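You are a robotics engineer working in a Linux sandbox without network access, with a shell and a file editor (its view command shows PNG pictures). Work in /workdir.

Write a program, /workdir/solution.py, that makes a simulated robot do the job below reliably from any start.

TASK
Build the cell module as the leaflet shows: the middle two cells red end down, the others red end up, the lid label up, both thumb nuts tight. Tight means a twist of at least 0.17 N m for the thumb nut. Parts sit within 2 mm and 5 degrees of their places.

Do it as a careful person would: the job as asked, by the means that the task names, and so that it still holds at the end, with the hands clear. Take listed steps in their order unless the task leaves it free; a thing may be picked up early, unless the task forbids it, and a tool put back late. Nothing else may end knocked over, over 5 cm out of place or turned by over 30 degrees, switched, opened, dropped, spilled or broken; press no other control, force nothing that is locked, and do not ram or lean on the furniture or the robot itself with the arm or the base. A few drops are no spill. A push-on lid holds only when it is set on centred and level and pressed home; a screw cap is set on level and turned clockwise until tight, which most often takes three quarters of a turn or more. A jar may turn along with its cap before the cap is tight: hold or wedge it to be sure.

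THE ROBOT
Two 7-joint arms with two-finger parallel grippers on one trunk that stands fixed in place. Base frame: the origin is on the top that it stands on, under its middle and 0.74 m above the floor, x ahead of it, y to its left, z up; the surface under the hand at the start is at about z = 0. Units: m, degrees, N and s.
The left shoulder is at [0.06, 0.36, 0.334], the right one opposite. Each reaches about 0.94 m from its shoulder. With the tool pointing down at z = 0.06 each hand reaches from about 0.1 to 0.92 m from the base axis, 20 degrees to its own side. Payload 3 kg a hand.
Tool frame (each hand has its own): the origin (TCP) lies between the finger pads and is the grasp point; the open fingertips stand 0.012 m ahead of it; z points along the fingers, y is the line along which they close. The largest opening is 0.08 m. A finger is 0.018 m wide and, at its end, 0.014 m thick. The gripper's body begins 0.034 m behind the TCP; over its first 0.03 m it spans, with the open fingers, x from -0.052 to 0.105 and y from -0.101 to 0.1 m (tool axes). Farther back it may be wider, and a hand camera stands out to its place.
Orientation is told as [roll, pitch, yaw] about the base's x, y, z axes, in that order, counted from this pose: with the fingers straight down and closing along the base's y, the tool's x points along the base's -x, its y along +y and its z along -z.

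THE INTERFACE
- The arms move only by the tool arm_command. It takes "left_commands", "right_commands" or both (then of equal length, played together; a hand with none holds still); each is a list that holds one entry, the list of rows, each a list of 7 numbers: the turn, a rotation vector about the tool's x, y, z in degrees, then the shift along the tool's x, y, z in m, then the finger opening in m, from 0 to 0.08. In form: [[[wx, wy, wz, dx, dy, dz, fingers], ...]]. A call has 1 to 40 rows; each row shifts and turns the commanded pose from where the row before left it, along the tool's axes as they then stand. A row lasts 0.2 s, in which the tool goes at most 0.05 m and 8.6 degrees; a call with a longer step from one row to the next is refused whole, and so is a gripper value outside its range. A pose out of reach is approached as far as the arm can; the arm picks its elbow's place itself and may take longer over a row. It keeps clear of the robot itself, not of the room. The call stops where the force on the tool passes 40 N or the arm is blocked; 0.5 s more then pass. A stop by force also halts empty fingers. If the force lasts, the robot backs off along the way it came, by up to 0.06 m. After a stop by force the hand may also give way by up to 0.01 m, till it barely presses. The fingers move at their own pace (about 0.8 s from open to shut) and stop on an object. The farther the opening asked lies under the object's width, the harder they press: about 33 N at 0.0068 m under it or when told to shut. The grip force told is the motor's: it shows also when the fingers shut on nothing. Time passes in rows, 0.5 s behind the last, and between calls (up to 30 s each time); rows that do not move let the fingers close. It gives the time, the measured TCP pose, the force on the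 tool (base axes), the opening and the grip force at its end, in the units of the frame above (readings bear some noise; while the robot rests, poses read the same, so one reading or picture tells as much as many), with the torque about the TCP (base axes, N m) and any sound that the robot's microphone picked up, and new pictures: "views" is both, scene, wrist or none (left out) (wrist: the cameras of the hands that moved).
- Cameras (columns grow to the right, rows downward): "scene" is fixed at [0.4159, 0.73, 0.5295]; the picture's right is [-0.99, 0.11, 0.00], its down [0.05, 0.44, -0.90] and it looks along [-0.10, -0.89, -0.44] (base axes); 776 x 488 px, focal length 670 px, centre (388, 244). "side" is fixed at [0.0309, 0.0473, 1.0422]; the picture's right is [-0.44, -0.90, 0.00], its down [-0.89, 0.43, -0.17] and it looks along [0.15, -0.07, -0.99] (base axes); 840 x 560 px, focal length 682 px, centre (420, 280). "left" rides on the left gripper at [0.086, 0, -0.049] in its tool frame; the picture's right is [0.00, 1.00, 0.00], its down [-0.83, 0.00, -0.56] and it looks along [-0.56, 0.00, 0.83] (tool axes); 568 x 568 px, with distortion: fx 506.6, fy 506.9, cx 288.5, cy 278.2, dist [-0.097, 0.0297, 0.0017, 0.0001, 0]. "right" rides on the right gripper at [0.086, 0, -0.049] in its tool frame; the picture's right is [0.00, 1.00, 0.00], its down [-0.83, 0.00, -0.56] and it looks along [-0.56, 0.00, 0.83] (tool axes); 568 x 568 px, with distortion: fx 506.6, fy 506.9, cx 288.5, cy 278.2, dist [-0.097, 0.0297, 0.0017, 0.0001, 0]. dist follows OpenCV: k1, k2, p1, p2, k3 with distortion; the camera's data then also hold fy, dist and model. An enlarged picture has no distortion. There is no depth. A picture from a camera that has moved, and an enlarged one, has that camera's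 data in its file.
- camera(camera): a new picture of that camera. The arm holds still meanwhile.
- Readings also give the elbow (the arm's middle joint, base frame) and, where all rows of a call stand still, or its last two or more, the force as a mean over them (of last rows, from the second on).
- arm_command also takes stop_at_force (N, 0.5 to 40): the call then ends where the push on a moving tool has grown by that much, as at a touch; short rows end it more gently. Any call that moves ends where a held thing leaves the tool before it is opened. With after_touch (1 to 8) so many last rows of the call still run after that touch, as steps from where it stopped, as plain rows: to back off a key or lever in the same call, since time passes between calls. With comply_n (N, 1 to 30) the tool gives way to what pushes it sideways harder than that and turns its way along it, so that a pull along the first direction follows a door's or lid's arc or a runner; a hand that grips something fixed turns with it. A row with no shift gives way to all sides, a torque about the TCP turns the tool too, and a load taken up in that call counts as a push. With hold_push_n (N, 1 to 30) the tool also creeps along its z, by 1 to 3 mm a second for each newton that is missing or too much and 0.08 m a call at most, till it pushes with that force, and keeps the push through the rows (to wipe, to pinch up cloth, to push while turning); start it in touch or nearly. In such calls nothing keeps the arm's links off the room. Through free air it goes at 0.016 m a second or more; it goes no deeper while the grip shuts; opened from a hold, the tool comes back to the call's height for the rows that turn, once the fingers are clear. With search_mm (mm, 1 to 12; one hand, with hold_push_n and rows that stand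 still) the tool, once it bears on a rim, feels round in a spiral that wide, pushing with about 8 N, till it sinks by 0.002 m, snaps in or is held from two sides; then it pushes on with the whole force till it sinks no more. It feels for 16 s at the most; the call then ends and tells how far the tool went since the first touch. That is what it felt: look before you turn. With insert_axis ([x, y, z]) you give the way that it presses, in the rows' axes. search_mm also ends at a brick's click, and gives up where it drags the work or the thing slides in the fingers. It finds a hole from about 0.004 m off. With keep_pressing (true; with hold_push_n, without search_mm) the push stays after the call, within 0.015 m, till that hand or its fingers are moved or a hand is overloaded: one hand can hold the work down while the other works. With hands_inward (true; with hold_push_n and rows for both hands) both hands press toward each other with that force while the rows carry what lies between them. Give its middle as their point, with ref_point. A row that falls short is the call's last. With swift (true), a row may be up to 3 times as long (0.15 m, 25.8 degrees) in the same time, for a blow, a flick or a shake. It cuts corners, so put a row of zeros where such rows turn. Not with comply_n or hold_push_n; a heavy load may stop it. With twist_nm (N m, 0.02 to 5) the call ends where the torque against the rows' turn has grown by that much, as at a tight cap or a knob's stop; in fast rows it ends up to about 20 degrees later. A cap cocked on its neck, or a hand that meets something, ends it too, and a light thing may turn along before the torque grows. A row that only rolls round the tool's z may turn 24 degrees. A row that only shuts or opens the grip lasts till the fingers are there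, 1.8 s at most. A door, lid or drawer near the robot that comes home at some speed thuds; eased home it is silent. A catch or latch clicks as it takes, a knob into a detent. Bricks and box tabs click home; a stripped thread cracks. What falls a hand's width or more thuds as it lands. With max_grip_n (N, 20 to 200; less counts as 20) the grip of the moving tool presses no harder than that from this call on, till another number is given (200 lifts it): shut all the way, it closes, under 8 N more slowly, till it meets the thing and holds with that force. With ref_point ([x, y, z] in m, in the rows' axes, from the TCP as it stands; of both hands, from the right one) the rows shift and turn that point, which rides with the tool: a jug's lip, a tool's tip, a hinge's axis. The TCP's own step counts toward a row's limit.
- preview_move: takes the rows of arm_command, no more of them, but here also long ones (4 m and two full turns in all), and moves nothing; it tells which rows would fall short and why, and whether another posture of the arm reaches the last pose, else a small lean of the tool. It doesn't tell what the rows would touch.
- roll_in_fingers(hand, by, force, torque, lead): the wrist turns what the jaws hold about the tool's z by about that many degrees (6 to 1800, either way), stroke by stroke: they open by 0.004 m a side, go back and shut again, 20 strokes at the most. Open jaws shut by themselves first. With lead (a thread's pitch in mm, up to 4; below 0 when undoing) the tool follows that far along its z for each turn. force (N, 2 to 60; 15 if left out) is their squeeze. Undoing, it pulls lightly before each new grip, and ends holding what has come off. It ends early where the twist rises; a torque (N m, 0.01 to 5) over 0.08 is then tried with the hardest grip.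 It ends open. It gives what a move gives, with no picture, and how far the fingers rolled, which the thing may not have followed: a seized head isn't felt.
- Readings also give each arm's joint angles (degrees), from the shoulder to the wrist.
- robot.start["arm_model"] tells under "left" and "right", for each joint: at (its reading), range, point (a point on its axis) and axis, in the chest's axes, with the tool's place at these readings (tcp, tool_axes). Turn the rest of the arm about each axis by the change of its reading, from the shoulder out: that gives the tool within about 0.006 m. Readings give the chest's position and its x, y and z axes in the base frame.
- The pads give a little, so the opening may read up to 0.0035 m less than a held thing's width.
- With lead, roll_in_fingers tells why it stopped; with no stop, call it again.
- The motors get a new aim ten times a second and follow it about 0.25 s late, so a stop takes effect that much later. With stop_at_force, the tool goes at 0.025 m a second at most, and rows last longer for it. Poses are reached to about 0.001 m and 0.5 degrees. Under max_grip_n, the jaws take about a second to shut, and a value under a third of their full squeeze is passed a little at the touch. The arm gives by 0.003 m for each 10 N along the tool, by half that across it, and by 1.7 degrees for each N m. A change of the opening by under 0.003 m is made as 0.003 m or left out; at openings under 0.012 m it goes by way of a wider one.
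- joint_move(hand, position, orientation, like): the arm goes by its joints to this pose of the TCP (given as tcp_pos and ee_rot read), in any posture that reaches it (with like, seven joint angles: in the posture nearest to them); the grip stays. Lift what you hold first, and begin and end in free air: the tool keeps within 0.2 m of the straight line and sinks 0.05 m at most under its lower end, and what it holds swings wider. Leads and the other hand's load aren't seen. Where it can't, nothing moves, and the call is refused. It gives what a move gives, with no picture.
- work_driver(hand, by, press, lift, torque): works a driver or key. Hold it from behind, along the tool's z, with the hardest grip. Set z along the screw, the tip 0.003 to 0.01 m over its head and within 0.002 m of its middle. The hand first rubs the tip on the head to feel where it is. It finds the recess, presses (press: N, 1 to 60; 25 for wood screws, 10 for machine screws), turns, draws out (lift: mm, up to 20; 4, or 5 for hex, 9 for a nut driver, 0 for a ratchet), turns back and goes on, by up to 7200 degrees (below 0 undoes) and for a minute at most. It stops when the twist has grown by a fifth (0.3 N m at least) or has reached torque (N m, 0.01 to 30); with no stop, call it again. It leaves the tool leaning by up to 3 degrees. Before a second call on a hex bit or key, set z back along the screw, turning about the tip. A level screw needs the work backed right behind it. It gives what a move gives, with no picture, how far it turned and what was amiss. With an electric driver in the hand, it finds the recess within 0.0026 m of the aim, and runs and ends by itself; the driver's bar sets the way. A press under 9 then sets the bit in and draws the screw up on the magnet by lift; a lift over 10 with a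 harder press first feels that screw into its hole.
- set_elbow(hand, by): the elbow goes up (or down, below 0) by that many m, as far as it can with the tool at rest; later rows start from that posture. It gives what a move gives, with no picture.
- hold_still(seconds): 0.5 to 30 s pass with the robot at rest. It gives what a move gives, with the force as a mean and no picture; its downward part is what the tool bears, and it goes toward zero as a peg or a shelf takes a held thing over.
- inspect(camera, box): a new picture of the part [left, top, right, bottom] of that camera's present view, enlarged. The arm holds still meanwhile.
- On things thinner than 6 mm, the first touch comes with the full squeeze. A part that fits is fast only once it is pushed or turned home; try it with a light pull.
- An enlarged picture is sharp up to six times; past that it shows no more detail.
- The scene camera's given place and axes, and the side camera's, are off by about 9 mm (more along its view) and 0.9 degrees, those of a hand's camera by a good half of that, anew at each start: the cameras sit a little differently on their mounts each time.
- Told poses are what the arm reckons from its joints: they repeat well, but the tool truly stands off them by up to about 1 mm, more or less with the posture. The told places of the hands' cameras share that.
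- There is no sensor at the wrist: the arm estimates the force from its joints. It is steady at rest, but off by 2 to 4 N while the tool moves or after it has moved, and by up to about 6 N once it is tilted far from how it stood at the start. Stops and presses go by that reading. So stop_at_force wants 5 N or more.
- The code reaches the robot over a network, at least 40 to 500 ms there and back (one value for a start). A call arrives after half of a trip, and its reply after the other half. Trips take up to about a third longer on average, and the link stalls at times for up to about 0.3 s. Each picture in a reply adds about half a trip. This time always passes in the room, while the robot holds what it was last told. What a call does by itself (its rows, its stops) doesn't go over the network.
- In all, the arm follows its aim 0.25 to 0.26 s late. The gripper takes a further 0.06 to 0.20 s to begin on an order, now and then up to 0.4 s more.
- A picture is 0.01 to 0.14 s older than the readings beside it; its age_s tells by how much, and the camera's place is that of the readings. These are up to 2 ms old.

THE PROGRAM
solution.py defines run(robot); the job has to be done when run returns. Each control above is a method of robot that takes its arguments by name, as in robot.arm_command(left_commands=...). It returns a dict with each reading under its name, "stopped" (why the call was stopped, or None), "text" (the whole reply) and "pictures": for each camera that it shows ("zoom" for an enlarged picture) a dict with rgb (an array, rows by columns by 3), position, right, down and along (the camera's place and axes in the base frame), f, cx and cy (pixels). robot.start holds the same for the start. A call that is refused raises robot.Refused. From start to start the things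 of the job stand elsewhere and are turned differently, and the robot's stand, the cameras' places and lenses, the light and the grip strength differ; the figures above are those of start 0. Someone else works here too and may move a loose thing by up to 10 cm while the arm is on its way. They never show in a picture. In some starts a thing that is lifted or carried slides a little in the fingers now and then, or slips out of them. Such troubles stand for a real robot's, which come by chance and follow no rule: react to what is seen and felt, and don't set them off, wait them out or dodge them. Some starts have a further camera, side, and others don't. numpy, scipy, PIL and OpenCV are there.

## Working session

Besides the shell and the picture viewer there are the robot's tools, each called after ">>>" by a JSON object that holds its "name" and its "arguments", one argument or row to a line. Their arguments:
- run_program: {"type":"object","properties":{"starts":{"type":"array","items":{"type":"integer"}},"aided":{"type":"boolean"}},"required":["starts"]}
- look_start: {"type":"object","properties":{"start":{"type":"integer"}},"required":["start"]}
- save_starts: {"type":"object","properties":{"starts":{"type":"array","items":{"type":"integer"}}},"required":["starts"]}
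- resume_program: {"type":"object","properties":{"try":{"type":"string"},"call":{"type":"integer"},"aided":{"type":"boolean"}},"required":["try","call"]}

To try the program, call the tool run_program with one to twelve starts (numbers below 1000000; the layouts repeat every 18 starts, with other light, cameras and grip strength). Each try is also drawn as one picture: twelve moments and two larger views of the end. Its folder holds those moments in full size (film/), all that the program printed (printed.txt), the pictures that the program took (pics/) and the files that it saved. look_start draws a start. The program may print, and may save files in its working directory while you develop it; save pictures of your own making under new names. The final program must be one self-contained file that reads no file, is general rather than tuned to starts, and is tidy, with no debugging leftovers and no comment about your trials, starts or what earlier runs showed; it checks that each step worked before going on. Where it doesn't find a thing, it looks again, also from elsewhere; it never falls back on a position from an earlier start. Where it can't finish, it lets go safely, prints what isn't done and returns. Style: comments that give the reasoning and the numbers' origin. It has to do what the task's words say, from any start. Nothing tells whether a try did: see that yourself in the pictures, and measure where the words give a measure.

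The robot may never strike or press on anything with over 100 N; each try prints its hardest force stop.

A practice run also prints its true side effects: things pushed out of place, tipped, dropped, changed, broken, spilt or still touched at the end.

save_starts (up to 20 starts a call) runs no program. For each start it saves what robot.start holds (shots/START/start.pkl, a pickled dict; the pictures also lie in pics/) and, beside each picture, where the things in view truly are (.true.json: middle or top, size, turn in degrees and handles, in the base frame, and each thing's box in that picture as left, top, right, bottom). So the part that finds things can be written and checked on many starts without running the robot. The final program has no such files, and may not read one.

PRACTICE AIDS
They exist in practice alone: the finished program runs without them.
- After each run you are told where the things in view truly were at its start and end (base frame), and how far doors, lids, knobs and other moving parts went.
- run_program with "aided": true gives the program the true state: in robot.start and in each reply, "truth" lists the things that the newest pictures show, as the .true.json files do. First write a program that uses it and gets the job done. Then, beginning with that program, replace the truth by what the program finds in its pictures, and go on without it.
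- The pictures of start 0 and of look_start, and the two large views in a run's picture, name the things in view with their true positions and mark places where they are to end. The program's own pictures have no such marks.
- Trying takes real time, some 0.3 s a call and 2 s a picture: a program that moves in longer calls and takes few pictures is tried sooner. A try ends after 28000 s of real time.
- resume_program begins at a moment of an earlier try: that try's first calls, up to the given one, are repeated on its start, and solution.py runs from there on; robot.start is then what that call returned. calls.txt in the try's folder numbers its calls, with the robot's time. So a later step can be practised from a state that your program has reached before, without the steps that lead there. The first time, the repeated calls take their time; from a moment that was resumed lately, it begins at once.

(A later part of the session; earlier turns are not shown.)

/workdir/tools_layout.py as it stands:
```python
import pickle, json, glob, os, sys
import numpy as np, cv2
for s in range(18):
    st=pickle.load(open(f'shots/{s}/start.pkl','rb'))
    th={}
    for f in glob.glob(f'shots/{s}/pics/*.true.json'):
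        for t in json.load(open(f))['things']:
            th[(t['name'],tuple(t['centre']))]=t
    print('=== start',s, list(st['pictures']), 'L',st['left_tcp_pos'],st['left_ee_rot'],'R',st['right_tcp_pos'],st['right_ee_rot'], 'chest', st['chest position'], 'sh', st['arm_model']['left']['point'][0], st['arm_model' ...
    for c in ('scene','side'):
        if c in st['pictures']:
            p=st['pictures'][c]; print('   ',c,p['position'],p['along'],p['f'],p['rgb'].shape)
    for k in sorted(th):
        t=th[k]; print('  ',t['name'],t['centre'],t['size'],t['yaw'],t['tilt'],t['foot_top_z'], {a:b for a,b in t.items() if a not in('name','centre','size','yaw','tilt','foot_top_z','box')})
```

```bash
cd /workdir && ls -la . dev runs && cat dev/base.py dev/base2.py && cat solution.py | tail -80
```

```text
.:
total 44
drwxr-xr-x  8 agent agent 4096 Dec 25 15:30 .
drwxr-xr-x 22 root  root  4096 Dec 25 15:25 ..
drwxr-xr-x  2 agent agent 4096 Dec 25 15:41 dev
drwxr-xr-x  2 agent agent 4096 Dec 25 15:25 pics
drwxr-xr-x  7 agent agent 4096 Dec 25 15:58 runs
drwxr-xr-x 20 agent agent 4096 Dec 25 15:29 shots
-rw-r--r--  1 agent agent 4659 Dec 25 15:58 solution.py
drwxr-xr-x  3 agent agent 4096 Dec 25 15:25 start0
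-rw-r--r--  1 agent agent  913 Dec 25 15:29 tools_layout.py
drwxr-xr-x  2 agent agent 4096 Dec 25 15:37 v

dev:
total 40
drwxr-xr-x 2 agent agent 4096 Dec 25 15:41 .
drwxr-xr-x 8 agent agent 4096 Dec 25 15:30 ..
-rw-r--r-- 1 agent agent 1588 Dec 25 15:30 base.py
-rw-r--r-- 1 agent agent 1782 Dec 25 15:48 base2.py
-rw-r--r-- 1 agent agent  714 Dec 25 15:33 camvar.py
-rw-r--r-- 1 agent agent 5713 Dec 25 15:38 fit0.py
-rw-r--r-- 1 agent agent 1648 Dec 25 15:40 meas.pkl
-rw-r--r-- 1 agent agent 5015 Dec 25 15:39 meas.py

runs:
total 28
drwxr-xr-x 7 agent agent 4096 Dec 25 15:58 .
drwxr-xr-x 8 agent agent 4096 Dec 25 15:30 ..
drwxr-xr-x 4 agent agent 4096 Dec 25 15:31 002_start0
drwxr-xr-x 4 agent agent 4096 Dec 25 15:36 003_start3
drwxr-xr-x 4 agent agent 4096 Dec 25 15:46 004_start3
drwxr-xr-x 4 agent agent 4096 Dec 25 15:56 005_start3
drwxr-xr-x 4 agent agent 4096 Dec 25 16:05 006_start3
import numpy as np, cv2, json, pickle
from scipy.spatial.transform import Rotation as Rot
R0=np.diag([-1.,1.,-1.])
def rot_of(rpy): return Rot.from_euler('xyz',rpy,degrees=True).as_matrix()@R0
def rpy_of(R): return Rot.from_matrix(R@R0).as_euler('xyz',degrees=True)
class B:
    def __init__(s,robot):
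        s.r=robot; s.last=robot.start; s.n=0
        s.open={h:min(0.08,robot.start[h+'_opening']) for h in('left','right')}
    def pose(s,h): return np.array(s.last[h+'_tcp_pos']),rot_of(s.last[h+'_ee_rot'])
    def rows(s,p0,Ra,p1,Rb,o,step=0.04,deg=8):
        rv=Rot.from_matrix(Ra.T@Rb).as_rotvec()
        n=int(max(1,np.ceil(np.linalg.norm(p1-p0)/step),np.ceil(np.degrees(np.linalg.norm(rv))/deg)))
        out=[];R=Ra
        for i in range(n):
            out.append([*np.degrees(rv/n),*(R.T@(p1-p0)/n),o]); R=R@Rot.from_rotvec(rv/n).as_matrix()
        return [[float(x) for x in r] for r in out]
    def go(s,h,p,R=None,o=None,step=0.04,deg=8,**k):
        p0,Ra=s.pose(h)
        if R is None:R=Ra
        if o is not None:s.open[h]=o
        rows=s.rows(p0,Ra,np.array(p,float),R,s.open[h],step,deg)
        while rows:
            s.last=s.r.arm_command(**{h+'_commands':[rows[:40]]},**k); rows=rows[40:]
            if s.last['stopped']:break
        p1,R1=s.pose(h)
        print('go',h,np.round(p,4),'->',p1,s.last[h+'_ee_rot'],'err',np.round((p1-p)*1000,1),'F',s.last[h+'_ft_force'],'o',s.last[h+'_opening'],s.last[h+'_grip_force'],'t',s.last['clock'],s.last['stopped'])
        return s.last
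    def save(s,pic,name):
        pickle.dump(pic,open(name+'.pkl','wb'))
class B2(B):
    quiet=False
    def __init__(s,robot):
        B.__init__(s,robot); s.cmd={h:s.pose(h) for h in('left','right')}
    def show(s,h,tag=''):
        l=s.last
        if s.quiet and not l['stopped']: return
        print(str((tag,l[h+'_tcp_pos'],l[h+'_ee_rot'],'F',l[h+'_ft_force'],'T',l[h+'_torque'],'o',l[h+'_opening'],l[h+'_grip_force'],'t',l['clock'],[x for x in l['text'].split('\n') if not x.startswith(('left','right','chest','clock','head'))])).replace("'",'').replace(', ',','))
        if l['stopped'] and 'blocked' in l['stopped']: raise SystemError('blocked')
    def sync(s,h): s.cmd[h]=s.pose(h)
    def go(s,h,p,R=None,o=None,step=0.04,deg=8,rest=0,**k):
        p0,Ra=s.cmd[h]
        if R is None:R=Ra
        if o is not None:s.open[h]=o
        rows=s.rows(p0,Ra,np.array(p,float),R,s.open[h],step,deg)+[[0,0,0,0,0,0,s.open[h]]]*rest
        while rows:
            s.last=s.r.arm_command(**{h+'_commands':[rows[:40]]},**k); rows=rows[40:]
            if s.last['stopped']:break
        s.cmd[h]=(np.array(p,float),R)
        s.show(h,'go err %s'%np.round((s.pose(h)[0]-p)*1000,1))
        if s.last['stopped']: s.sync(h)
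        return s.last
    def fine(s,h,p,R,n=3,**k):
        s.go(h,p,R,rest=2)
        for i in range(n):
            s.sync(h)
            if np.linalg.norm(s.cmd[h][0]-p)<.0002: break
            s.go(h,p,R,rest=2)
        s.sync(h)
    def grip(s,h,o,**k):
        s.open[h]=o; s.last=s.r.arm_command(**{h+'_commands':[[[0,0,0,0,0,0,o]]]},**k); s.show(h,'grip')
    def still(s,h,t=.5):
        s.last=s.r.hold_still(seconds=t); s.show(h,'still')
    def tell(s,name):
        t=s.r.camera(camera='side')['truth']
        for x in t:
            if name in x['name']: print('   ',x)
def yawR(y,p=0): return rot_of([0,p,y])
            out.append([*np.degrees(rv/n),*(R.T@(p1-p0)/n),o]); R=R@Rot.from_rotvec(rv/n).as_matrix()
        return [[float(x) for x in r] for r in out]
    def go(s,h,p,R=None,o=None,step=0.04,deg=8,**k):
        p0,Ra=s.pose(h)
        if R is None:R=Ra
        if o is not None:s.open[h]=o
        rows=s.rows(p0,Ra,np.array(p,float),R,s.open[h],step,deg)
        while rows:
            s.last=s.r.arm_command(**{h+'_commands':[rows[:40]]},**k); rows=rows[40:]
            if s.last['stopped']:break
        p1,R1=s.pose(h)
        print('go',h,np.round(p,4),'->',p1,s.last[h+'_ee_rot'],'err',np.round((p1-p)*1000,1),'F',s.last[h+'_ft_force'],'o',s.last[h+'_opening'],s.last[h+'_grip_force'],'t',s.last['clock'],s.last['stopped'])
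        return s.last
    def save(s,pic,name):
        pickle.dump(pic,open(name+'.pkl','wb'))
class B2(B):
    quiet=False
    def __init__(s,robot):
        B.__init__(s,robot); s.cmd={h:s.pose(h) for h in('left','right')}
    def show(s,h,tag=''):
        l=s.last
        if s.quiet and not l['stopped']: return
        print(str((tag,l[h+'_tcp_pos'],l[h+'_ee_rot'],'F',l[h+'_ft_force'],'T',l[h+'_torque'],'o',l[h+'_opening'],l[h+'_grip_force'],'t',l['clock'],[x for x in l['text'].split('\n') if not x.startswith(('left','right','chest','clock','head'))])).replace("'",'').replace(', ',','))
        if l['stopped'] and 'blocked' in l['stopped']: raise SystemError('blocked')
    def sync(s,h): s.cmd[h]=s.pose(h)
    def go(s,h,p,R=None,o=None,step=0.04,deg=8,rest=0,**k):
        p0,Ra=s.cmd[h]
        if R is None:R=Ra
        if o is not None:s.open[h]=o
        rows=s.rows(p0,Ra,np.array(p,float),R,s.open[h],step,deg)+[[0,0,0,0,0,0,s.open[h]]]*rest
        while rows:
            s.last=s.r.arm_command(**{h+'_commands':[rows[:40]]},**k); rows=rows[40:]
            if s.last['stopped']:break
        s.cmd[h]=(np.array(p,float),R)
        s.show(h,'go err %s'%np.round((s.pose(h)[0]-p)*1000,1))
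        if s.last['stopped']: s.sync(h)
        return s.last
    def fine(s,h,p,R,n=3,**k):
        s.go(h,p,R,rest=2)
        for i in range(n):
            s.sync(h)
            if np.linalg.norm(s.cmd[h][0]-p)<.0002: break
            s.go(h,p,R,rest=2)
        s.sync(h)
    def grip(s,h,o,**k):
        s.open[h]=o; s.last=s.r.arm_command(**{h+'_commands':[[[0,0,0,0,0,0,o]]]},**k); s.show(h,'grip')
    def still(s,h,t=.5):
        s.last=s.r.hold_still(seconds=t); s.show(h,'still')
    def tell(s,name):
        t=s.r.camera(camera='side')['truth']
        for x in t:
            if name in x['name']: print('   ',x)
def yawR(y,p=0): return rot_of([0,p,y])
def run(robot):
    b=B2(robot); h='left'
    def rel(r):
        t=r.get('truth') or []
        n=[x for x in t if x['name']=='thumb nut' and x['centre'][2]>.05]; c=[x for x in t if x['name']=='cell case']
        if n and c: print('     nut',n[0]['centre'],n[0]['yaw'],n[0]['tilt'],'case',c[0]['centre'],c[0]['yaw'],'rel',(n[0]['yaw']-c[0]['yaw'])%360)
    def cmd(rows,tag,**k):
        b.last=robot.arm_command(left_commands=[rows],**k); b.show(h,tag)
        if 'views' in k: rel(b.last)
    Z=lambda o:[0,0,0,0,0,0,o]
    print(b.last['left_joint angles'])
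    rel(robot.camera(camera='side'))
    cmd([[0,0,22.5,0,0,0,0.0]]*6,'turn',views='wrist')
    for k in range(9):
        cmd([Z(.032)]+[[0,0,-22.5,0,0,0,.032]]*12,'back')
        z=b.last['left_tcp_pos'][2]
        cmd([Z(0)],'shut',max_grip_n=20)
        cmd([[0,0,22.5,0,0,0.001/16,0.0]]*12,'turn',twist_nm=.1,views='wrist')
        if b.last['stopped']: break
    for k in range(3): b.still(h)
    cmd([Z(.032)]+[[0,0,-22.5,0,0,0,.032]]*2,'back')
    b.still(h)
    cmd([Z(0)],'shut',max_grip_n=200)
    cmd([Z(0)]*8,'press',hold_push_n=25,views='wrist')
    for k in range(10):
        cmd([[0,0,2.5,0,0,0,0]]*2+[Z(0)]*2,'twist',hold_push_n=25,keep_pressing=True,views='wrist')
    cmd([Z(.032)]*3,'open',views='wrist')
```

```bash
cd /workdir && python3 tools_layout.py | cut -c1-400 | head -150
```

```text
=== start 0 ['scene', 'right', 'left', 'side'] L [0.5979, 0.1951, 0.2593] [0.0, 0.0, 0.0] R [0.5455, -0.3527, 0.3068] [0.0, 0.1, 0.0] chest [-0.0001, -0.0001, 0.334] sh [0.06, 0.36, 0.0] [0.06, -0.36, 0.0]
    scene [0.4159 0.73   0.5295] [-0.0977 -0.8917 -0.4419] 670.4 (488, 776, 3)
    side [0.0309 0.0473 1.0422] [ 0.1493 -0.0724 -0.9861] 682.1 (560, 840, 3)
   battery cell [0.066, 0.198, 0.035] [0.021, 0.021, 0.07] 142.0 0 [0.0, 0.07] {}
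   battery cell [0.206, 0.134, 0.041] [0.021, 0.021, 0.07] -79.0 0 [0.006, 0.076] {}
   battery cell [0.215, 0.084, 0.041] [0.021, 0.021, 0.07] -79.0 180 [0.006, 0.076] {}
   battery cell [0.245, 0.192, 0.041] [0.021, 0.021, 0.07] -79.0 180 [0.006, 0.076] {}
   battery cell [0.255, 0.143, 0.041] [0.021, 0.021, 0.07] -79.0 0 [0.006, 0.076] {}
   battery cell [0.256, -0.024, 0.035] [0.021, 0.021, 0.07] 134.0 0 [0.0, 0.07] {}
   cell block [0.23, 0.138, 0.012] [0.15, 0.096, 0.024] -79.0 0 [0.0, 0.024] {}
   cell case [0.132, -0.04, 0.051] [0.116, 0.054, 0.103] 8.0 0 [0.0, 0.103] {}
   contact plate [0.136, -0.18, 0.004] [0.116, 0.054, 0.008] -8.0 0 [0.0, 0.008] {}
   leaflet [0.546, -0.005, 0.133] [0.42, 0.193, 0.265] -99.0 0 [0.0, 0.265] {}
   module lid [0.259, -0.279, 0.006] [0.116, 0.054, 0.012] -173.0 0 [0.0, 0.012] {}
   thumb nut [0.301, -0.192, 0.007] [0.025, 0.025, 0.013] -126.0 0 [0.0, 0.013] {}
   thumb nut [0.328, -0.05, 0.007] [0.025, 0.025, 0.013] -87.0 0 [0.0, 0.013] {}
=== start 1 ['scene', 'right', 'left', 'side'] L [0.4808, 0.3408, 0.3347] [0.2, 0.1, -0.4] R [0.5742, -0.025, 0.2579] [0.0, 0.0, -0.1] chest [-0.0001, -0.0001, 0.334] sh [0.06, 0.36, 0.0] [0.06, -0.36, 0.0]
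    scene [0.3994 0.858  0.4173] [-0.1282 -0.9275 -0.3512] 622.0 (488, 776, 3)
    side [-0.0251 -0.0605  0.9558] [ 0.3086  0.2489 -0.918 ] 541.4 (560, 840, 3)
   battery cell [0.148, 0.177, 0.041] [0.021, 0.021, 0.07] -91.0 180 [0.006, 0.076] {}
   battery cell [0.149, 0.227, 0.041] [0.021, 0.021, 0.07] -91.0 0 [0.006, 0.076] {}
   battery cell [0.179, 0.401, 0.035] [0.021, 0.021, 0.07] 109.0 0 [0.0, 0.07] {}
   battery cell [0.199, 0.226, 0.041] [0.021, 0.021, 0.07] -91.0 0 [0.006, 0.076] {}
   battery cell [0.201, 0.276, 0.041] [0.021, 0.021, 0.07] -91.0 180 [0.006, 0.076] {}
   battery cell [0.318, 0.165, 0.035] [0.021, 0.021, 0.07] 133.0 0 [0.0, 0.07] {}
   cell case [0.233, 0.019, 0.051] [0.116, 0.054, 0.103] 60.0 0 [0.0, 0.103] {}
   contact plate [0.127, -0.189, 0.004] [0.116, 0.054, 0.008] 92.0 0 [0.0, 0.008] {}
   leaflet [0.558, 0.021, 0.133] [0.42, 0.193, 0.265] -95.0 0 [0.0, 0.265] {}
   module lid [0.266, -0.123, 0.006] [0.116, 0.054, 0.012] -72.0 0 [0.0, 0.012] {}
   thumb nut [0.357, 0.102, 0.007] [0.025, 0.025, 0.013] 99.0 0 [0.0, 0.013] {}
   thumb nut [0.391, 0.018, 0.007] [0.025, 0.025, 0.013] 173.0 0 [0.0, 0.013] {}
=== start 2 ['scene', 'right', 'left', 'side'] L [0.4673, 0.2701, 0.3471] [0.0, 0.0, 0.0] R [0.5802, -0.1437, 0.2858] [0.1, -0.1, 0.0] chest [0.0, -0.0001, 0.3339] sh [0.06, 0.36, 0.0] [0.06, -0.36, 0.0]
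    scene [0.1618 0.807  0.4696] [ 0.0434 -0.9274 -0.3716] 630.5 (488, 776, 3)
    side [0.2526 0.8268 1.0759] [ 0.0509 -0.6818 -0.7298] 769.3 (560, 840, 3)
   battery cell [0.268, 0.124, 0.041] [0.021, 0.021, 0.07] -86.0 0 [0.006, 0.076] {}
   battery cell [0.271, 0.074, 0.041] [0.021, 0.021, 0.07] -86.0 180 [0.006, 0.076] {}
   battery cell [0.314, 0.177, 0.041] [0.021, 0.021, 0.07] -86.0 180 [0.006, 0.076] {}
   battery cell [0.318, 0.128, 0.041] [0.021, 0.021, 0.07] -86.0 0 [0.006, 0.076] {}
   battery cell [0.4, 0.151, 0.035] [0.021, 0.021, 0.07] 102.0 0 [0.0, 0.07] {}
   battery cell [0.409, 0.198, 0.035] [0.021, 0.021, 0.07] -104.0 0 [0.0, 0.07] {}
   cell block [0.293, 0.126, 0.012] [0.15, 0.096, 0.024] -86.0 0 [0.0, 0.024] {}
   cell case [0.141, 0.173, 0.051] [0.116, 0.054, 0.103] 55.0 0 [0.0, 0.103] {}
   contact plate [0.271, -0.112, 0.004] [0.116, 0.054, 0.008] 123.0 0 [0.0, 0.008] {}
   leaflet [0.588, -0.049, 0.133] [0.42, 0.193, 0.265] -101.0 0 [0.0, 0.265] {}
   module lid [0.327, -0.264, 0.006] [0.116, 0.054, 0.012] 162.0 0 [0.0, 0.012] {}
   thumb nut [0.363, -0.041, 0.007] [0.025, 0.025, 0.013] 61.0 0 [0.0, 0.013] {}
   thumb nut [0.369, -0.142, 0.007] [0.025, 0.025, 0.013] -118.0 0 [0.0, 0.013] {}
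=== start 3 ['scene', 'right', 'left', 'side'] L [0.5333, 0.3287, 0.2599] [0.0, 0.0, 0.1] R [0.5435, -0.1638, 0.2942] [0.0, 0.0, -0.1] chest [-0.0001, 0.0002, 0.3339] sh [0.06, 0.36, 0.0] [0.06, -0.36, 0.0]
    scene [-0.1001 -0.0123  0.8757] [ 0.3618 -0.0742 -0.9293] 292.4 (488, 776, 3)
    side [0.1978 0.6941 0.6759] [ 0.1702 -0.7697 -0.6154] 752.0 (560, 840, 3)
   battery cell [0.101, 0.123, 0.035] [0.021, 0.021, 0.07] 79.0 0 [0.0, 0.07] {}
   battery cell [0.302, 0.176, 0.041] [0.021, 0.021, 0.07] -97.0 180 [0.006, 0.076] {}
   battery cell [0.308, 0.225, 0.041] [0.021, 0.021, 0.07] -97.0 0 [0.006, 0.076] {}
   battery cell [0.358, 0.219, 0.041] [0.021, 0.021, 0.07] -97.0 0 [0.006, 0.076] {}
   battery cell [0.364, 0.269, 0.041] [0.021, 0.021, 0.07] -97.0 180 [0.006, 0.076] {}
   battery cell [0.437, 0.116, 0.035] [0.021, 0.021, 0.07] 167.0 0 [0.0, 0.07] {}
   cell block [0.333, 0.222, 0.012] [0.15, 0.096, 0.024] -97.0 0 [0.0, 0.024] {}
   cell case [0.285, -0.055, 0.051] [0.116, 0.054, 0.103] -91.0 0 [0.0, 0.103] {}
   contact plate [0.21, -0.252, 0.004] [0.116, 0.054, 0.008] 65.0 0 [0.0, 0.008] {}
   leaflet [0.59, -0.085, 0.133] [0.42, 0.193, 0.265] -89.0 0 [0.0, 0.265] {}
   module lid [0.358, -0.243, 0.006] [0.116, 0.054, 0.012] 76.0 0 [0.0, 0.012] {}
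   thumb nut [0.279, 0.093, 0.007] [0.025, 0.025, 0.013] -135.0 0 [0.0, 0.013] {}
   thumb nut [0.429, 0.012, 0.007] [0.025, 0.025, 0.013] 61.0 0 [0.0, 0.013] {}
=== start 4 ['scene', 'right', 'left', 'side'] L [0.5076, 0.2364, 0.2797] [0.0, -0.1, 0.0] R [0.5232, -0.2251, 0.3184] [-0.1, 0.0, 0.0] chest [0.0001, -0.0001, 0.334] sh [0.06, 0.36, 0.0] [0.06, -0.36, 0.0]
    scene [0.2553 0.7999 0.4713] [ 0.1107 -0.9245 -0.3647] 670.4 (488, 776, 3)
    side [-0.0178 -0.0169  1.0023] [ 0.1979  0.013  -0.9801] 675.4 (560, 840, 3)
   battery cell [0.196, 0.193, 0.035] [0.021, 0.021, 0.07] 144.0 0 [0.0, 0.07] {}
   battery cell [0.252, 0.015, 0.035] [0.021, 0.021, 0.07] 29.0 0 [0.0, 0.07] {}
   battery cell [0.257, 0.109, 0.041] [0.021, 0.021, 0.07] -96.0 180 [0.006, 0.076] {}
   battery cell [0.262, 0.158, 0.041] [0.021, 0.021, 0.07] -96.0 0 [0.006, 0.076] {}
   battery cell [0.312, 0.153, 0.041] [0.021, 0.021, 0.07] -96.0 0 [0.006, 0.076] {}
   battery cell [0.317, 0.203, 0.041] [0.021, 0.021, 0.07] -96.0 180 [0.006, 0.076] {}
   cell block [0.287, 0.156, 0.012] [0.15, 0.096, 0.024] -96.0 0 [0.0, 0.024] {}
   cell case [0.15, -0.065, 0.051] [0.116, 0.054, 0.103] -179.0 0 [0.0, 0.103] {}
   contact plate [0.206, -0.192, 0.004] [0.116, 0.054, 0.008] 171.0 0 [0.0, 0.008] {}
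   leaflet [0.528, 0.005, 0.133] [0.42, 0.193, 0.265] -88.0 0 [0.0, 0.265] {}
   module lid [0.347, -0.134, 0.006] [0.116, 0.054, 0.012] -72.0 0 [0.0, 0.012] {}
   thumb nut [0.302, -0.03, 0.007] [0.025, 0.025, 0.013] 75.0 0 [0.0, 0.013] {}
   thumb nut [0.391, -0.03, 0.007] [0.025, 0.025, 0.013] 70.0 0 [0.0, 0.013] {}
=== start 5 ['scene', 'right', 'left', 'side'] L [0.5862, 0.2184, 0.3052] [0.0, -0.1, -0.1] R [0.5833, -0.1835, 0.3321] [0.0, 0.0, 0.0] chest [-0.0002, 0.0, 0.3341] sh [0.06, 0.36, 0.0] [0.06, -0.36, 0.0]
    scene [0.1644 0.7638 0.4933] [ 0.278  -0.8772 -0.3913] 670.4 (488, 776, 3)
    side [0.4844 0.8273 1.009 ] [-0.1809 -0.6421 -0.7449] 769.3 (560, 840, 3)
   battery cell [0.118, 0.143, 0.035] [0.021, 0.021, 0.07] -116.0 0 [0.0, 0.07] {}
   battery cell [0.334, 0.116, 0.041] [0.021, 0.021, 0.07] -99.0 180 [0.006, 0.076] {}
   battery cell [0.342, 0.165, 0.041] [0.021, 0.021, 0.07] -99.0 0 [0.006, 0.076] {}
   battery cell [0.391, 0.157, 0.041] [0.021, 0.021, 0.07] -99.0 0 [0.006, 0.076] {}
   battery cell [0.399, 0.207, 0.041] [0.021, 0.021, 0.07] -99.0 180 [0.006, 0.076] {}
   battery cell [0.438, -0.095, 0.035] [0.021, 0.021, 0.07] -160.0 0 [0.0, 0.07] {}
   cell block [0.367, 0.161, 0.012] [0.15, 0.096, 0.024] -99.0 0 [0.0, 0.024] {}
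   cell case [0.205, 0.005, 0.051] [0.116, 0.054, 0.103] -18.0 0 [0.0, 0.103] {}
   contact plate [0.26, -0.174, 0.004] [0.116, 0.054, 0.008] 135.0 0 [0.0, 0.008] {}
   leaflet [0.59, 0.0, 0.133] [0.42, 0.193, 0.265] -95.0 0 [0.0, 0.265] {}
   module lid [0.38, -0.208, 0.006] [0.116, 0.054, 0.012] -98.0 0 [0.0, 0.012] {}
   thumb nut [0.313, -0.062, 0.007] [0.025, 0.025, 0.013] 95.0 0 [0.0, 0.013] {}
   thumb nut [0.403, 0.021, 0.007] [0.025, 0.025, 0.013] 112.0 0 [0.0, 0.013] {}
=== start 6 ['scene', 'right', 'left', 'side'] L [0.4396, 0.3611, 0.3297] [0.0, 0.1, 0.1] R [0.5494, -0.1075, 0.2694] [0.0, 0.0, 0.1] chest [-0.0002, -0.0001, 0.3339] sh [0.06, 0.36, 0.0] [0.06, -0.36, 0.0]
    scene [-0.094   0.016   0.8809] [ 0.4299  0.1045 -0.8968] 355.2 (488, 776, 3)
    side [0.2686 0.7112 0.6761] [-0.0167 -0.7571 -0.6531] 757.1 (560, 840, 3)
   battery cell [0.033, 0.161, 0.035] [0.021, 0.021, 0.07] 161.0 0 [0.0, 0.07] {}
   battery cell [0.227, 0.209, 0.041] [0.021, 0.021, 0.07] -92.0 180 [0.006, 0.076] {}
   battery cell [0.228, 0.259, 0.041] [0.021, 0.021, 0.07] -92.0 0 [0.006, 0.076] {}
   battery cell [0.278, 0.257, 0.041] [0.021, 0.021, 0.07] -92.0 0 [0.006, 0.076] {}
   battery cell [0.28, 0.307, 0.041] [0.021, 0.021, 0.07] -92.0 180 [0.006, 0.076] {}
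   battery cell [0.329, 0.057, 0.035] [0.021, 0.021, 0.07] -39.0 0 [0.0, 0.07] {}
   cell block [0.253, 0.258, 0.012] [0.15, 0.096, 0.024] -92.0 0 [0.0, 0.024] {}
   cell case [0.245, 0.082, 0.051] [0.116, 0.054, 0.103] -86.0 0 [0.0, 0.103] {}
   contact plate [0.117, -0.201, 0.004] [0.116, 0.054, 0.008] 147.0 0 [0.0, 0.008] {}
   leaflet [0.519, -0.081, 0.133] [0.42, 0.193, 0.265] -89.0 0 [0.0, 0.265] {}
   module lid [0.297, -0.116, 0.006] [0.116, 0.054, 0.012] -131.0 0 [0.0, 0.012] {}
   thumb nut [0.316, 0.131, 0.007] [0.025, 0.025, 0.013] -9.0 0 [0.0, 0.013] {}
   thumb nut [0.387, -0.013, 0.007] [0.025, 0.025, 0.013] 101.0 0 [0.0, 0.013] {}
=== start 7 ['scene', 'right', 'left', 'side'] L [0.5586, 0.0434, 0.3057] [0.0, -0.1, 0.0] R [0.5141, -0.433, 0.3619] [0.0, 0.0, 0.1] chest [-0.0001, -0.0, 0.334] sh [0.06, 0.36, 0.0] [0.06, -0.36, 0.0]
    scene [-0.3466  0.346   0.4987] [ 0.6785 -0.6149 -0.402 ] 646.5 (488, 776, 3)
    side [0.4638 0.8497 0.7724] [-0.2081 -0.8245 -0.5262] 769.3 (560, 840, 3)
   battery cell [0.098, 0.019, 0.035] [0.021, 0.021, 0.07] -82.0 0 [0.0, 0.07] {}
   battery cell [0.287, 0.032, 0.041] [0.021, 0.021, 0.07] -89.0 0 [0.006, 0.076] {}
   battery cell [0.288, -0.018, 0.041] [0.021, 0.021, 0.07] -89.0 180 [0.006, 0.076] {}
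   battery cell [0.331, -0.087, 0.035] [0.021, 0.021, 0.07] -69.0 0 [0.0, 0.07] {}
   battery cell [0.336, 0.083, 0.041] [0.021, 0.021, 0.07] -89.0 180 [0.006, 0.076] {}
   battery cell [0.337, 0.033, 0.041] [0.021, 0.021, 0.07] -89.0 0 [0.006, 0.076] {}
   cell block [0.312, 0.033, 0.012] [0.15, 0.096, 0.024] -89.0 0 [0.0, 0.024] {}
   cell case [0.185, -0.081, 0.051] [0.116, 0.054, 0.103] -38.0 0 [0.0, 0.103] {}
   contact plate [0.163, -0.219, 0.004] [0.116, 0.054, 0.008] -23.0 0 [0.0, 0.008] {}
   leaflet [0.559, -0.225, 0.133] [0.42, 0.193, 0.265] -83.0 0 [0.0, 0.265] {}
   module lid [0.227, -0.378, 0.006] [0.116, 0.054, 0.012] 105.0 0 [0.0, 0.012] {}
   thumb nut [0.281, -0.092, 0.007] [0.025, 0.025, 0.013] 82.0 0 [0.0, 0.013] {}
   thumb nut [0.343, -0.152, 0.007] [0.025, 0.025, 0.013] 108.0 0 [0.0, 0.013] {}
=== start 8 ['scene', 'right', 'left', 'side'] L [0.5305, 0.2954, 0.3154] [0.0, 0.0, 0.1] R [0.5022, -0.1539, 0.262] [0.0, 0.0, 0.0] chest [-0.0, -0.0, 0.3339] sh [0.06, 0.36, 0.0] [0.06, -0.36, 0.0]
    scene [0.1467 0.771  0.5253] [ 0.2943 -0.8258 -0.4812] 618.2 (488, 776, 3)
    side [0.1911 1.0702 1.3713] [ 0.1135 -0.627  -0.7707] 769.3 (560, 840, 3)
   battery cell [0.185, 0.287, 0.035] [0.021, 0.021, 0.07] -9.0 0 [0.0, 0.07] {}
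   battery cell [0.277, 0.15, 0.041] [0.021, 0.021, 0.07] -100.0 180 [0.006, 0.076] {}
   battery cell [0.285, 0.199, 0.041] [0.021, 0.021, 0.07] -100.0 0 [0.006, 0.076] {}
   battery cell [0.335, 0.191, 0.041] [0.021, 0.021, 0.07] -100.0 0 [0.006, 0.076] {}
   battery cell [0.343, 0.24, 0.041] [0.021, 0.021, 0.07] -100.0 180 [0.006, 0.076] {}
   battery cell [0.468, 0.132, 0.035] [0.021, 0.021, 0.07] 45.0 0 [0.0, 0.07] {}
   cell block [0.31, 0.195, 0.012] [0.15, 0.096, 0.024] -100.0 0 [0.0, 0.024] {}
   cell case [0.269, -0.01, 0.051] [0.116, 0.054, 0.103] 0.0 0 [0.0, 0.103] {}
   contact plate [0.127, -0.212, 0.004] [0.116, 0.054, 0.008] -33.0 0 [0.0, 0.008] {}
   leaflet [0.61, 0.048, 0.133] [0.42, 0.193, 0.265] -90.0 0 [0.0, 0.265] {}
   module lid [0.285, -0.169, 0.006] [0.116, 0.054, 0.012] -157.0 0 [0.0, 0.012] {}
   thumb nut [0.304, 0.077, 0.007] [0.025, 0.025, 0.013] 98.0 0 [0.0, 0.013] {}
   thumb nut [0.399, -0.023, 0.007] [0.025, 0.025, 0.013] -148.0 0 [0.0, 0.013] {}
=== start 9 ['scene', 'right', 'left', 'side'] L [0.6298, 0.2849, 0.2935] [0.0, -0.1, 0.0] R [0.4717, -0.116, 0.2626] [0.0, 0.0, 0.0] chest [0.0, -0.0, 0.3339] sh [0.06, 0.36, 0.0] [0.06, -0.36, 0.0]
    scene [0.1151 0.8477 0.5267] [ 0.1915 -0.8919 -0.4097] 567.9 (488, 776, 3)
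    side [0.471  1.2864 1.2337] [-0.1698 -0.7396 -0.6513] 769.3 (560, 840, 3)
   battery cell [0.193, 0.19, 0.035] [0.021, 0.021, 0.07] 10.0 0 [0.0, 0.07] {}
   battery cell [0.279, -0.033, 0.035] [0.021, 0.021, 0.07] -176.0 0 [0.0, 0.07] {}
   battery cell [0.294, 0.119, 0.041] [0.021, 0.021, 0.07] -96.0 180 [0.006, 0.076] {}
   battery cell [0.299, 0.169, 0.041] [0.021, 0.021, 0.07] -96.0 0 [0.006, 0.076] {}Exception ignored on flushing sys.stdout:
BrokenPipeError: [Errno 32] Broken pipe
```

View /workdir/start0/pics/000_scene.png

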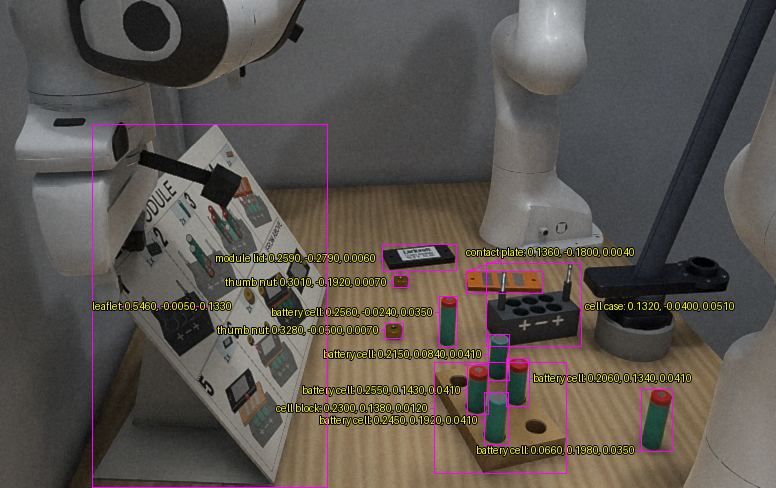

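View /workdir/start0/pics/000_side.png

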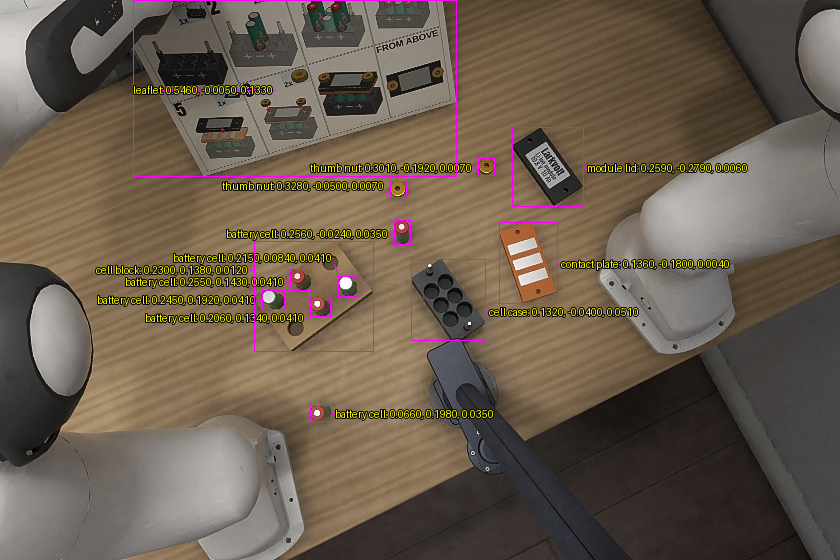

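```bash
cd /workdir && cat runs/006_start3/printed.txt | cut -c1-260 | head -90; tail -5 runs/005_start3/calls.txt; sed -n 135,150p runs/005_start3/calls.txt | cut -c1-200
```

```text
[-48.0, -18.9, 112.3, 148.7, 37.7, 29.3, -13.3]
     nut [0.285, -0.005, 0.106] 55.0 0 case [0.285, -0.054, 0.051] -90.0 rel 145.0
(turn,[0.2861,-0.0056,0.113],[-0.3,0.2,-179.4],F,[-0.5,2.6,-1.2],T,[0.14,-0.14,-0.06],o,0.0239,20.5,t,255.4,[])
     nut [0.287, -0.006, 0.106] -80.0 0 case [0.286, -0.054, 0.051] -92.0 rel 12.0
(back,[0.2855,-0.0067,0.1126],[-0.3,-0.2,90.9],F,[0.6,2.0,-0.6],T,[-0.22,-0.14,-0.16],o,0.0319,0.0,t,259.3,[])
(shut,[0.2861,-0.0065,0.1127],[-0.2,-0.2,90.4],F,[1.4,2.0,-0.9],T,[-0.25,-0.1,-0.16],o,0.0242,21.3,t,261.0,[])
(turn,[0.2861,-0.006,0.1123],[0.0,-0.2,36.2],F,[0.0,2.6,0.1],T,[0.07,-0.12,-0.05],o,0.0239,20.9,t,262.7,[stopped in row 4 (left hand): the torque grew by the amount asked; the commanded pose is now the measured one])
     nut [0.287, -0.005, 0.106] -134.0 0 case [0.286, -0.054, 0.051] -91.0 rel 317.0
(still,[0.2861,-0.006,0.1123],[0.0,-0.2,36.2],F,[-0.4,1.9,0.0],T,[0.06,-0.13,-0.06],o,0.0239,21.2,t,264.2,[])
(still,[0.2861,-0.006,0.1123],[0.0,-0.2,36.2],F,[-0.2,1.8,0.1],T,[0.05,-0.11,-0.07],o,0.0239,21.3,t,265.6,[])
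(still,[0.2861,-0.0061,0.1123],[0.0,-0.2,36.2],F,[-0.3,1.9,0.1],T,[0.07,-0.12,-0.06],o,0.0239,21.8,t,267.0,[])
(back,[0.2862,-0.0065,0.112],[-0.1,0.0,81.5],F,[0.7,1.0,0.0],T,[-0.07,0.02,-0.18],o,0.0319,0.0,t,268.7,[])
(still,[0.2861,-0.0065,0.1119],[0.0,0.1,81.0],F,[0.8,1.0,0.0],T,[-0.05,0.04,-0.15],o,0.0319,0.0,t,270.1,[])
(shut,[0.2864,-0.0065,0.1119],[0.0,0.1,81.0],F,[1.5,0.8,-0.3],T,[-0.04,0.03,-0.12],o,0.0239,42.7,t,271.8,[])
(press,[0.2869,-0.0069,0.1067],[-0.2,0.2,80.9],F,[-2.8,1.4,20.5],T,[0.07,-0.11,-0.12],o,0.0236,42.2,t,274.2,[])
     nut [0.287, -0.005, 0.106] -135.0 0 case [0.286, -0.054, 0.051] -91.0 rel 316.0
(twist,[0.2869,-0.0069,0.1067],[-0.3,0.0,76.2],F,[-2.8,1.7,23.7],T,[0.11,0.03,-0.13],o,0.0236,43.0,t,276.1,[])
     nut [0.287, -0.005, 0.106] -139.0 0 case [0.286, -0.054, 0.051] -91.0 rel 312.0
(twist,[0.2869,-0.0069,0.1067],[-0.3,0.0,70.8],F,[-3.0,1.0,24.1],T,[0.15,0.02,-0.09],o,0.0236,42.8,t,278.0,[])
     nut [0.287, -0.005, 0.106] -145.0 0 case [0.286, -0.054, 0.051] -91.0 rel 306.0
(twist,[0.2869,-0.0068,0.1067],[-0.3,0.0,66.1],F,[-2.2,0.3,24.6],T,[0.1,0.16,-0.11],o,0.0236,42.8,t,279.8,[])
     nut [0.287, -0.005, 0.106] -149.0 0 case [0.286, -0.055, 0.051] -92.0 rel 303.0
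(twist,[0.2869,-0.0068,0.1066],[-0.3,-0.2,61.1],F,[-2.6,3.0,25.7],T,[0.03,0.16,-0.12],o,0.0236,43.3,t,281.8,[])
     nut [0.288, -0.006, 0.106] -154.0 0 case [0.286, -0.055, 0.051] -92.0 rel 298.0
(twist,[0.2869,-0.0068,0.1066],[-0.3,-0.2,56.1],F,[-2.6,1.5,25.3],T,[-0.05,0.22,-0.1],o,0.0236,42.9,t,283.7,[])
     nut [0.288, -0.006, 0.106] -159.0 0 case [0.286, -0.055, 0.051] -92.0 rel 293.0
(twist,[0.287,-0.0068,0.1066],[-0.3,-0.2,51.0],F,[-3.7,3.7,25.1],T,[0.07,-0.09,-0.13],o,0.0236,42.3,t,285.6,[])
     nut [0.288, -0.006, 0.106] -164.0 0 case [0.286, -0.055, 0.051] -92.0 rel 288.0
(twist,[0.287,-0.0068,0.1066],[-0.3,-0.2,46.3],F,[-3.5,0.5,24.6],T,[0.21,0.04,-0.25],o,0.0236,43.0,t,287.4,[])
     nut [0.288, -0.006, 0.106] -169.0 0 case [0.286, -0.055, 0.051] -92.0 rel 283.0
(twist,[0.287,-0.0068,0.1066],[-0.3,-0.2,41.1],F,[-3.1,4.1,25.3],T,[0.28,0.0,-0.28],o,0.0236,43.1,t,289.3,[])
     nut [0.288, -0.006, 0.105] -174.0 0 case [0.286, -0.055, 0.051] -92.0 rel 278.0
(twist,[0.2871,-0.0068,0.1066],[-0.3,-0.2,36.1],F,[-3.2,1.6,25.2],T,[0.29,0.0,-0.18],o,0.0236,42.8,t,291.1,[])
     nut [0.288, -0.006, 0.105] -179.0 0 case [0.287, -0.055, 0.051] -92.0 rel 273.0
(twist,[0.2871,-0.0067,0.1065],[-0.3,-0.2,31.1],F,[-2.6,3.2,25.1],T,[0.19,-0.02,-0.14],o,0.0236,43.1,t,293.0,[])
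     nut [0.288, -0.006, 0.105] 176.0 0 case [0.287, -0.055, 0.051] -92.0 rel 268.0
(open,[0.2857,-0.0055,0.0988],[-0.1,-0.2,31.0],F,[-0.3,0.2,-0.4],T,[0.12,-0.17,-0.11],o,0.0316,0.0,t,294.8,[])
     nut [0.288, -0.006, 0.106] 176.0 0 case [0.287, -0.055, 0.051] -92.0 rel 268.0
150 383.7 s camera
151 449.4 s roll_in_fingers
152 449.8 s camera
153 450.4 s camera
154 451.9 s arm_command
135 236.5 s arm_command
136 239.3 s arm_command
137 241.1 s arm_command
138 242.9 s arm_command
139 244.5 s arm_command
140 246.0 s arm_command
141 247.5 s arm_command
142 249.2 s arm_command
143 249.5 s camera
144 252.4 s arm_command
145 318.1 s roll_in_fingers
146 318.5 s camera
147 319.0 s camera
148 382.8 s roll_in_fingers
149 383.1 s camera
150 383.7 s camera
```

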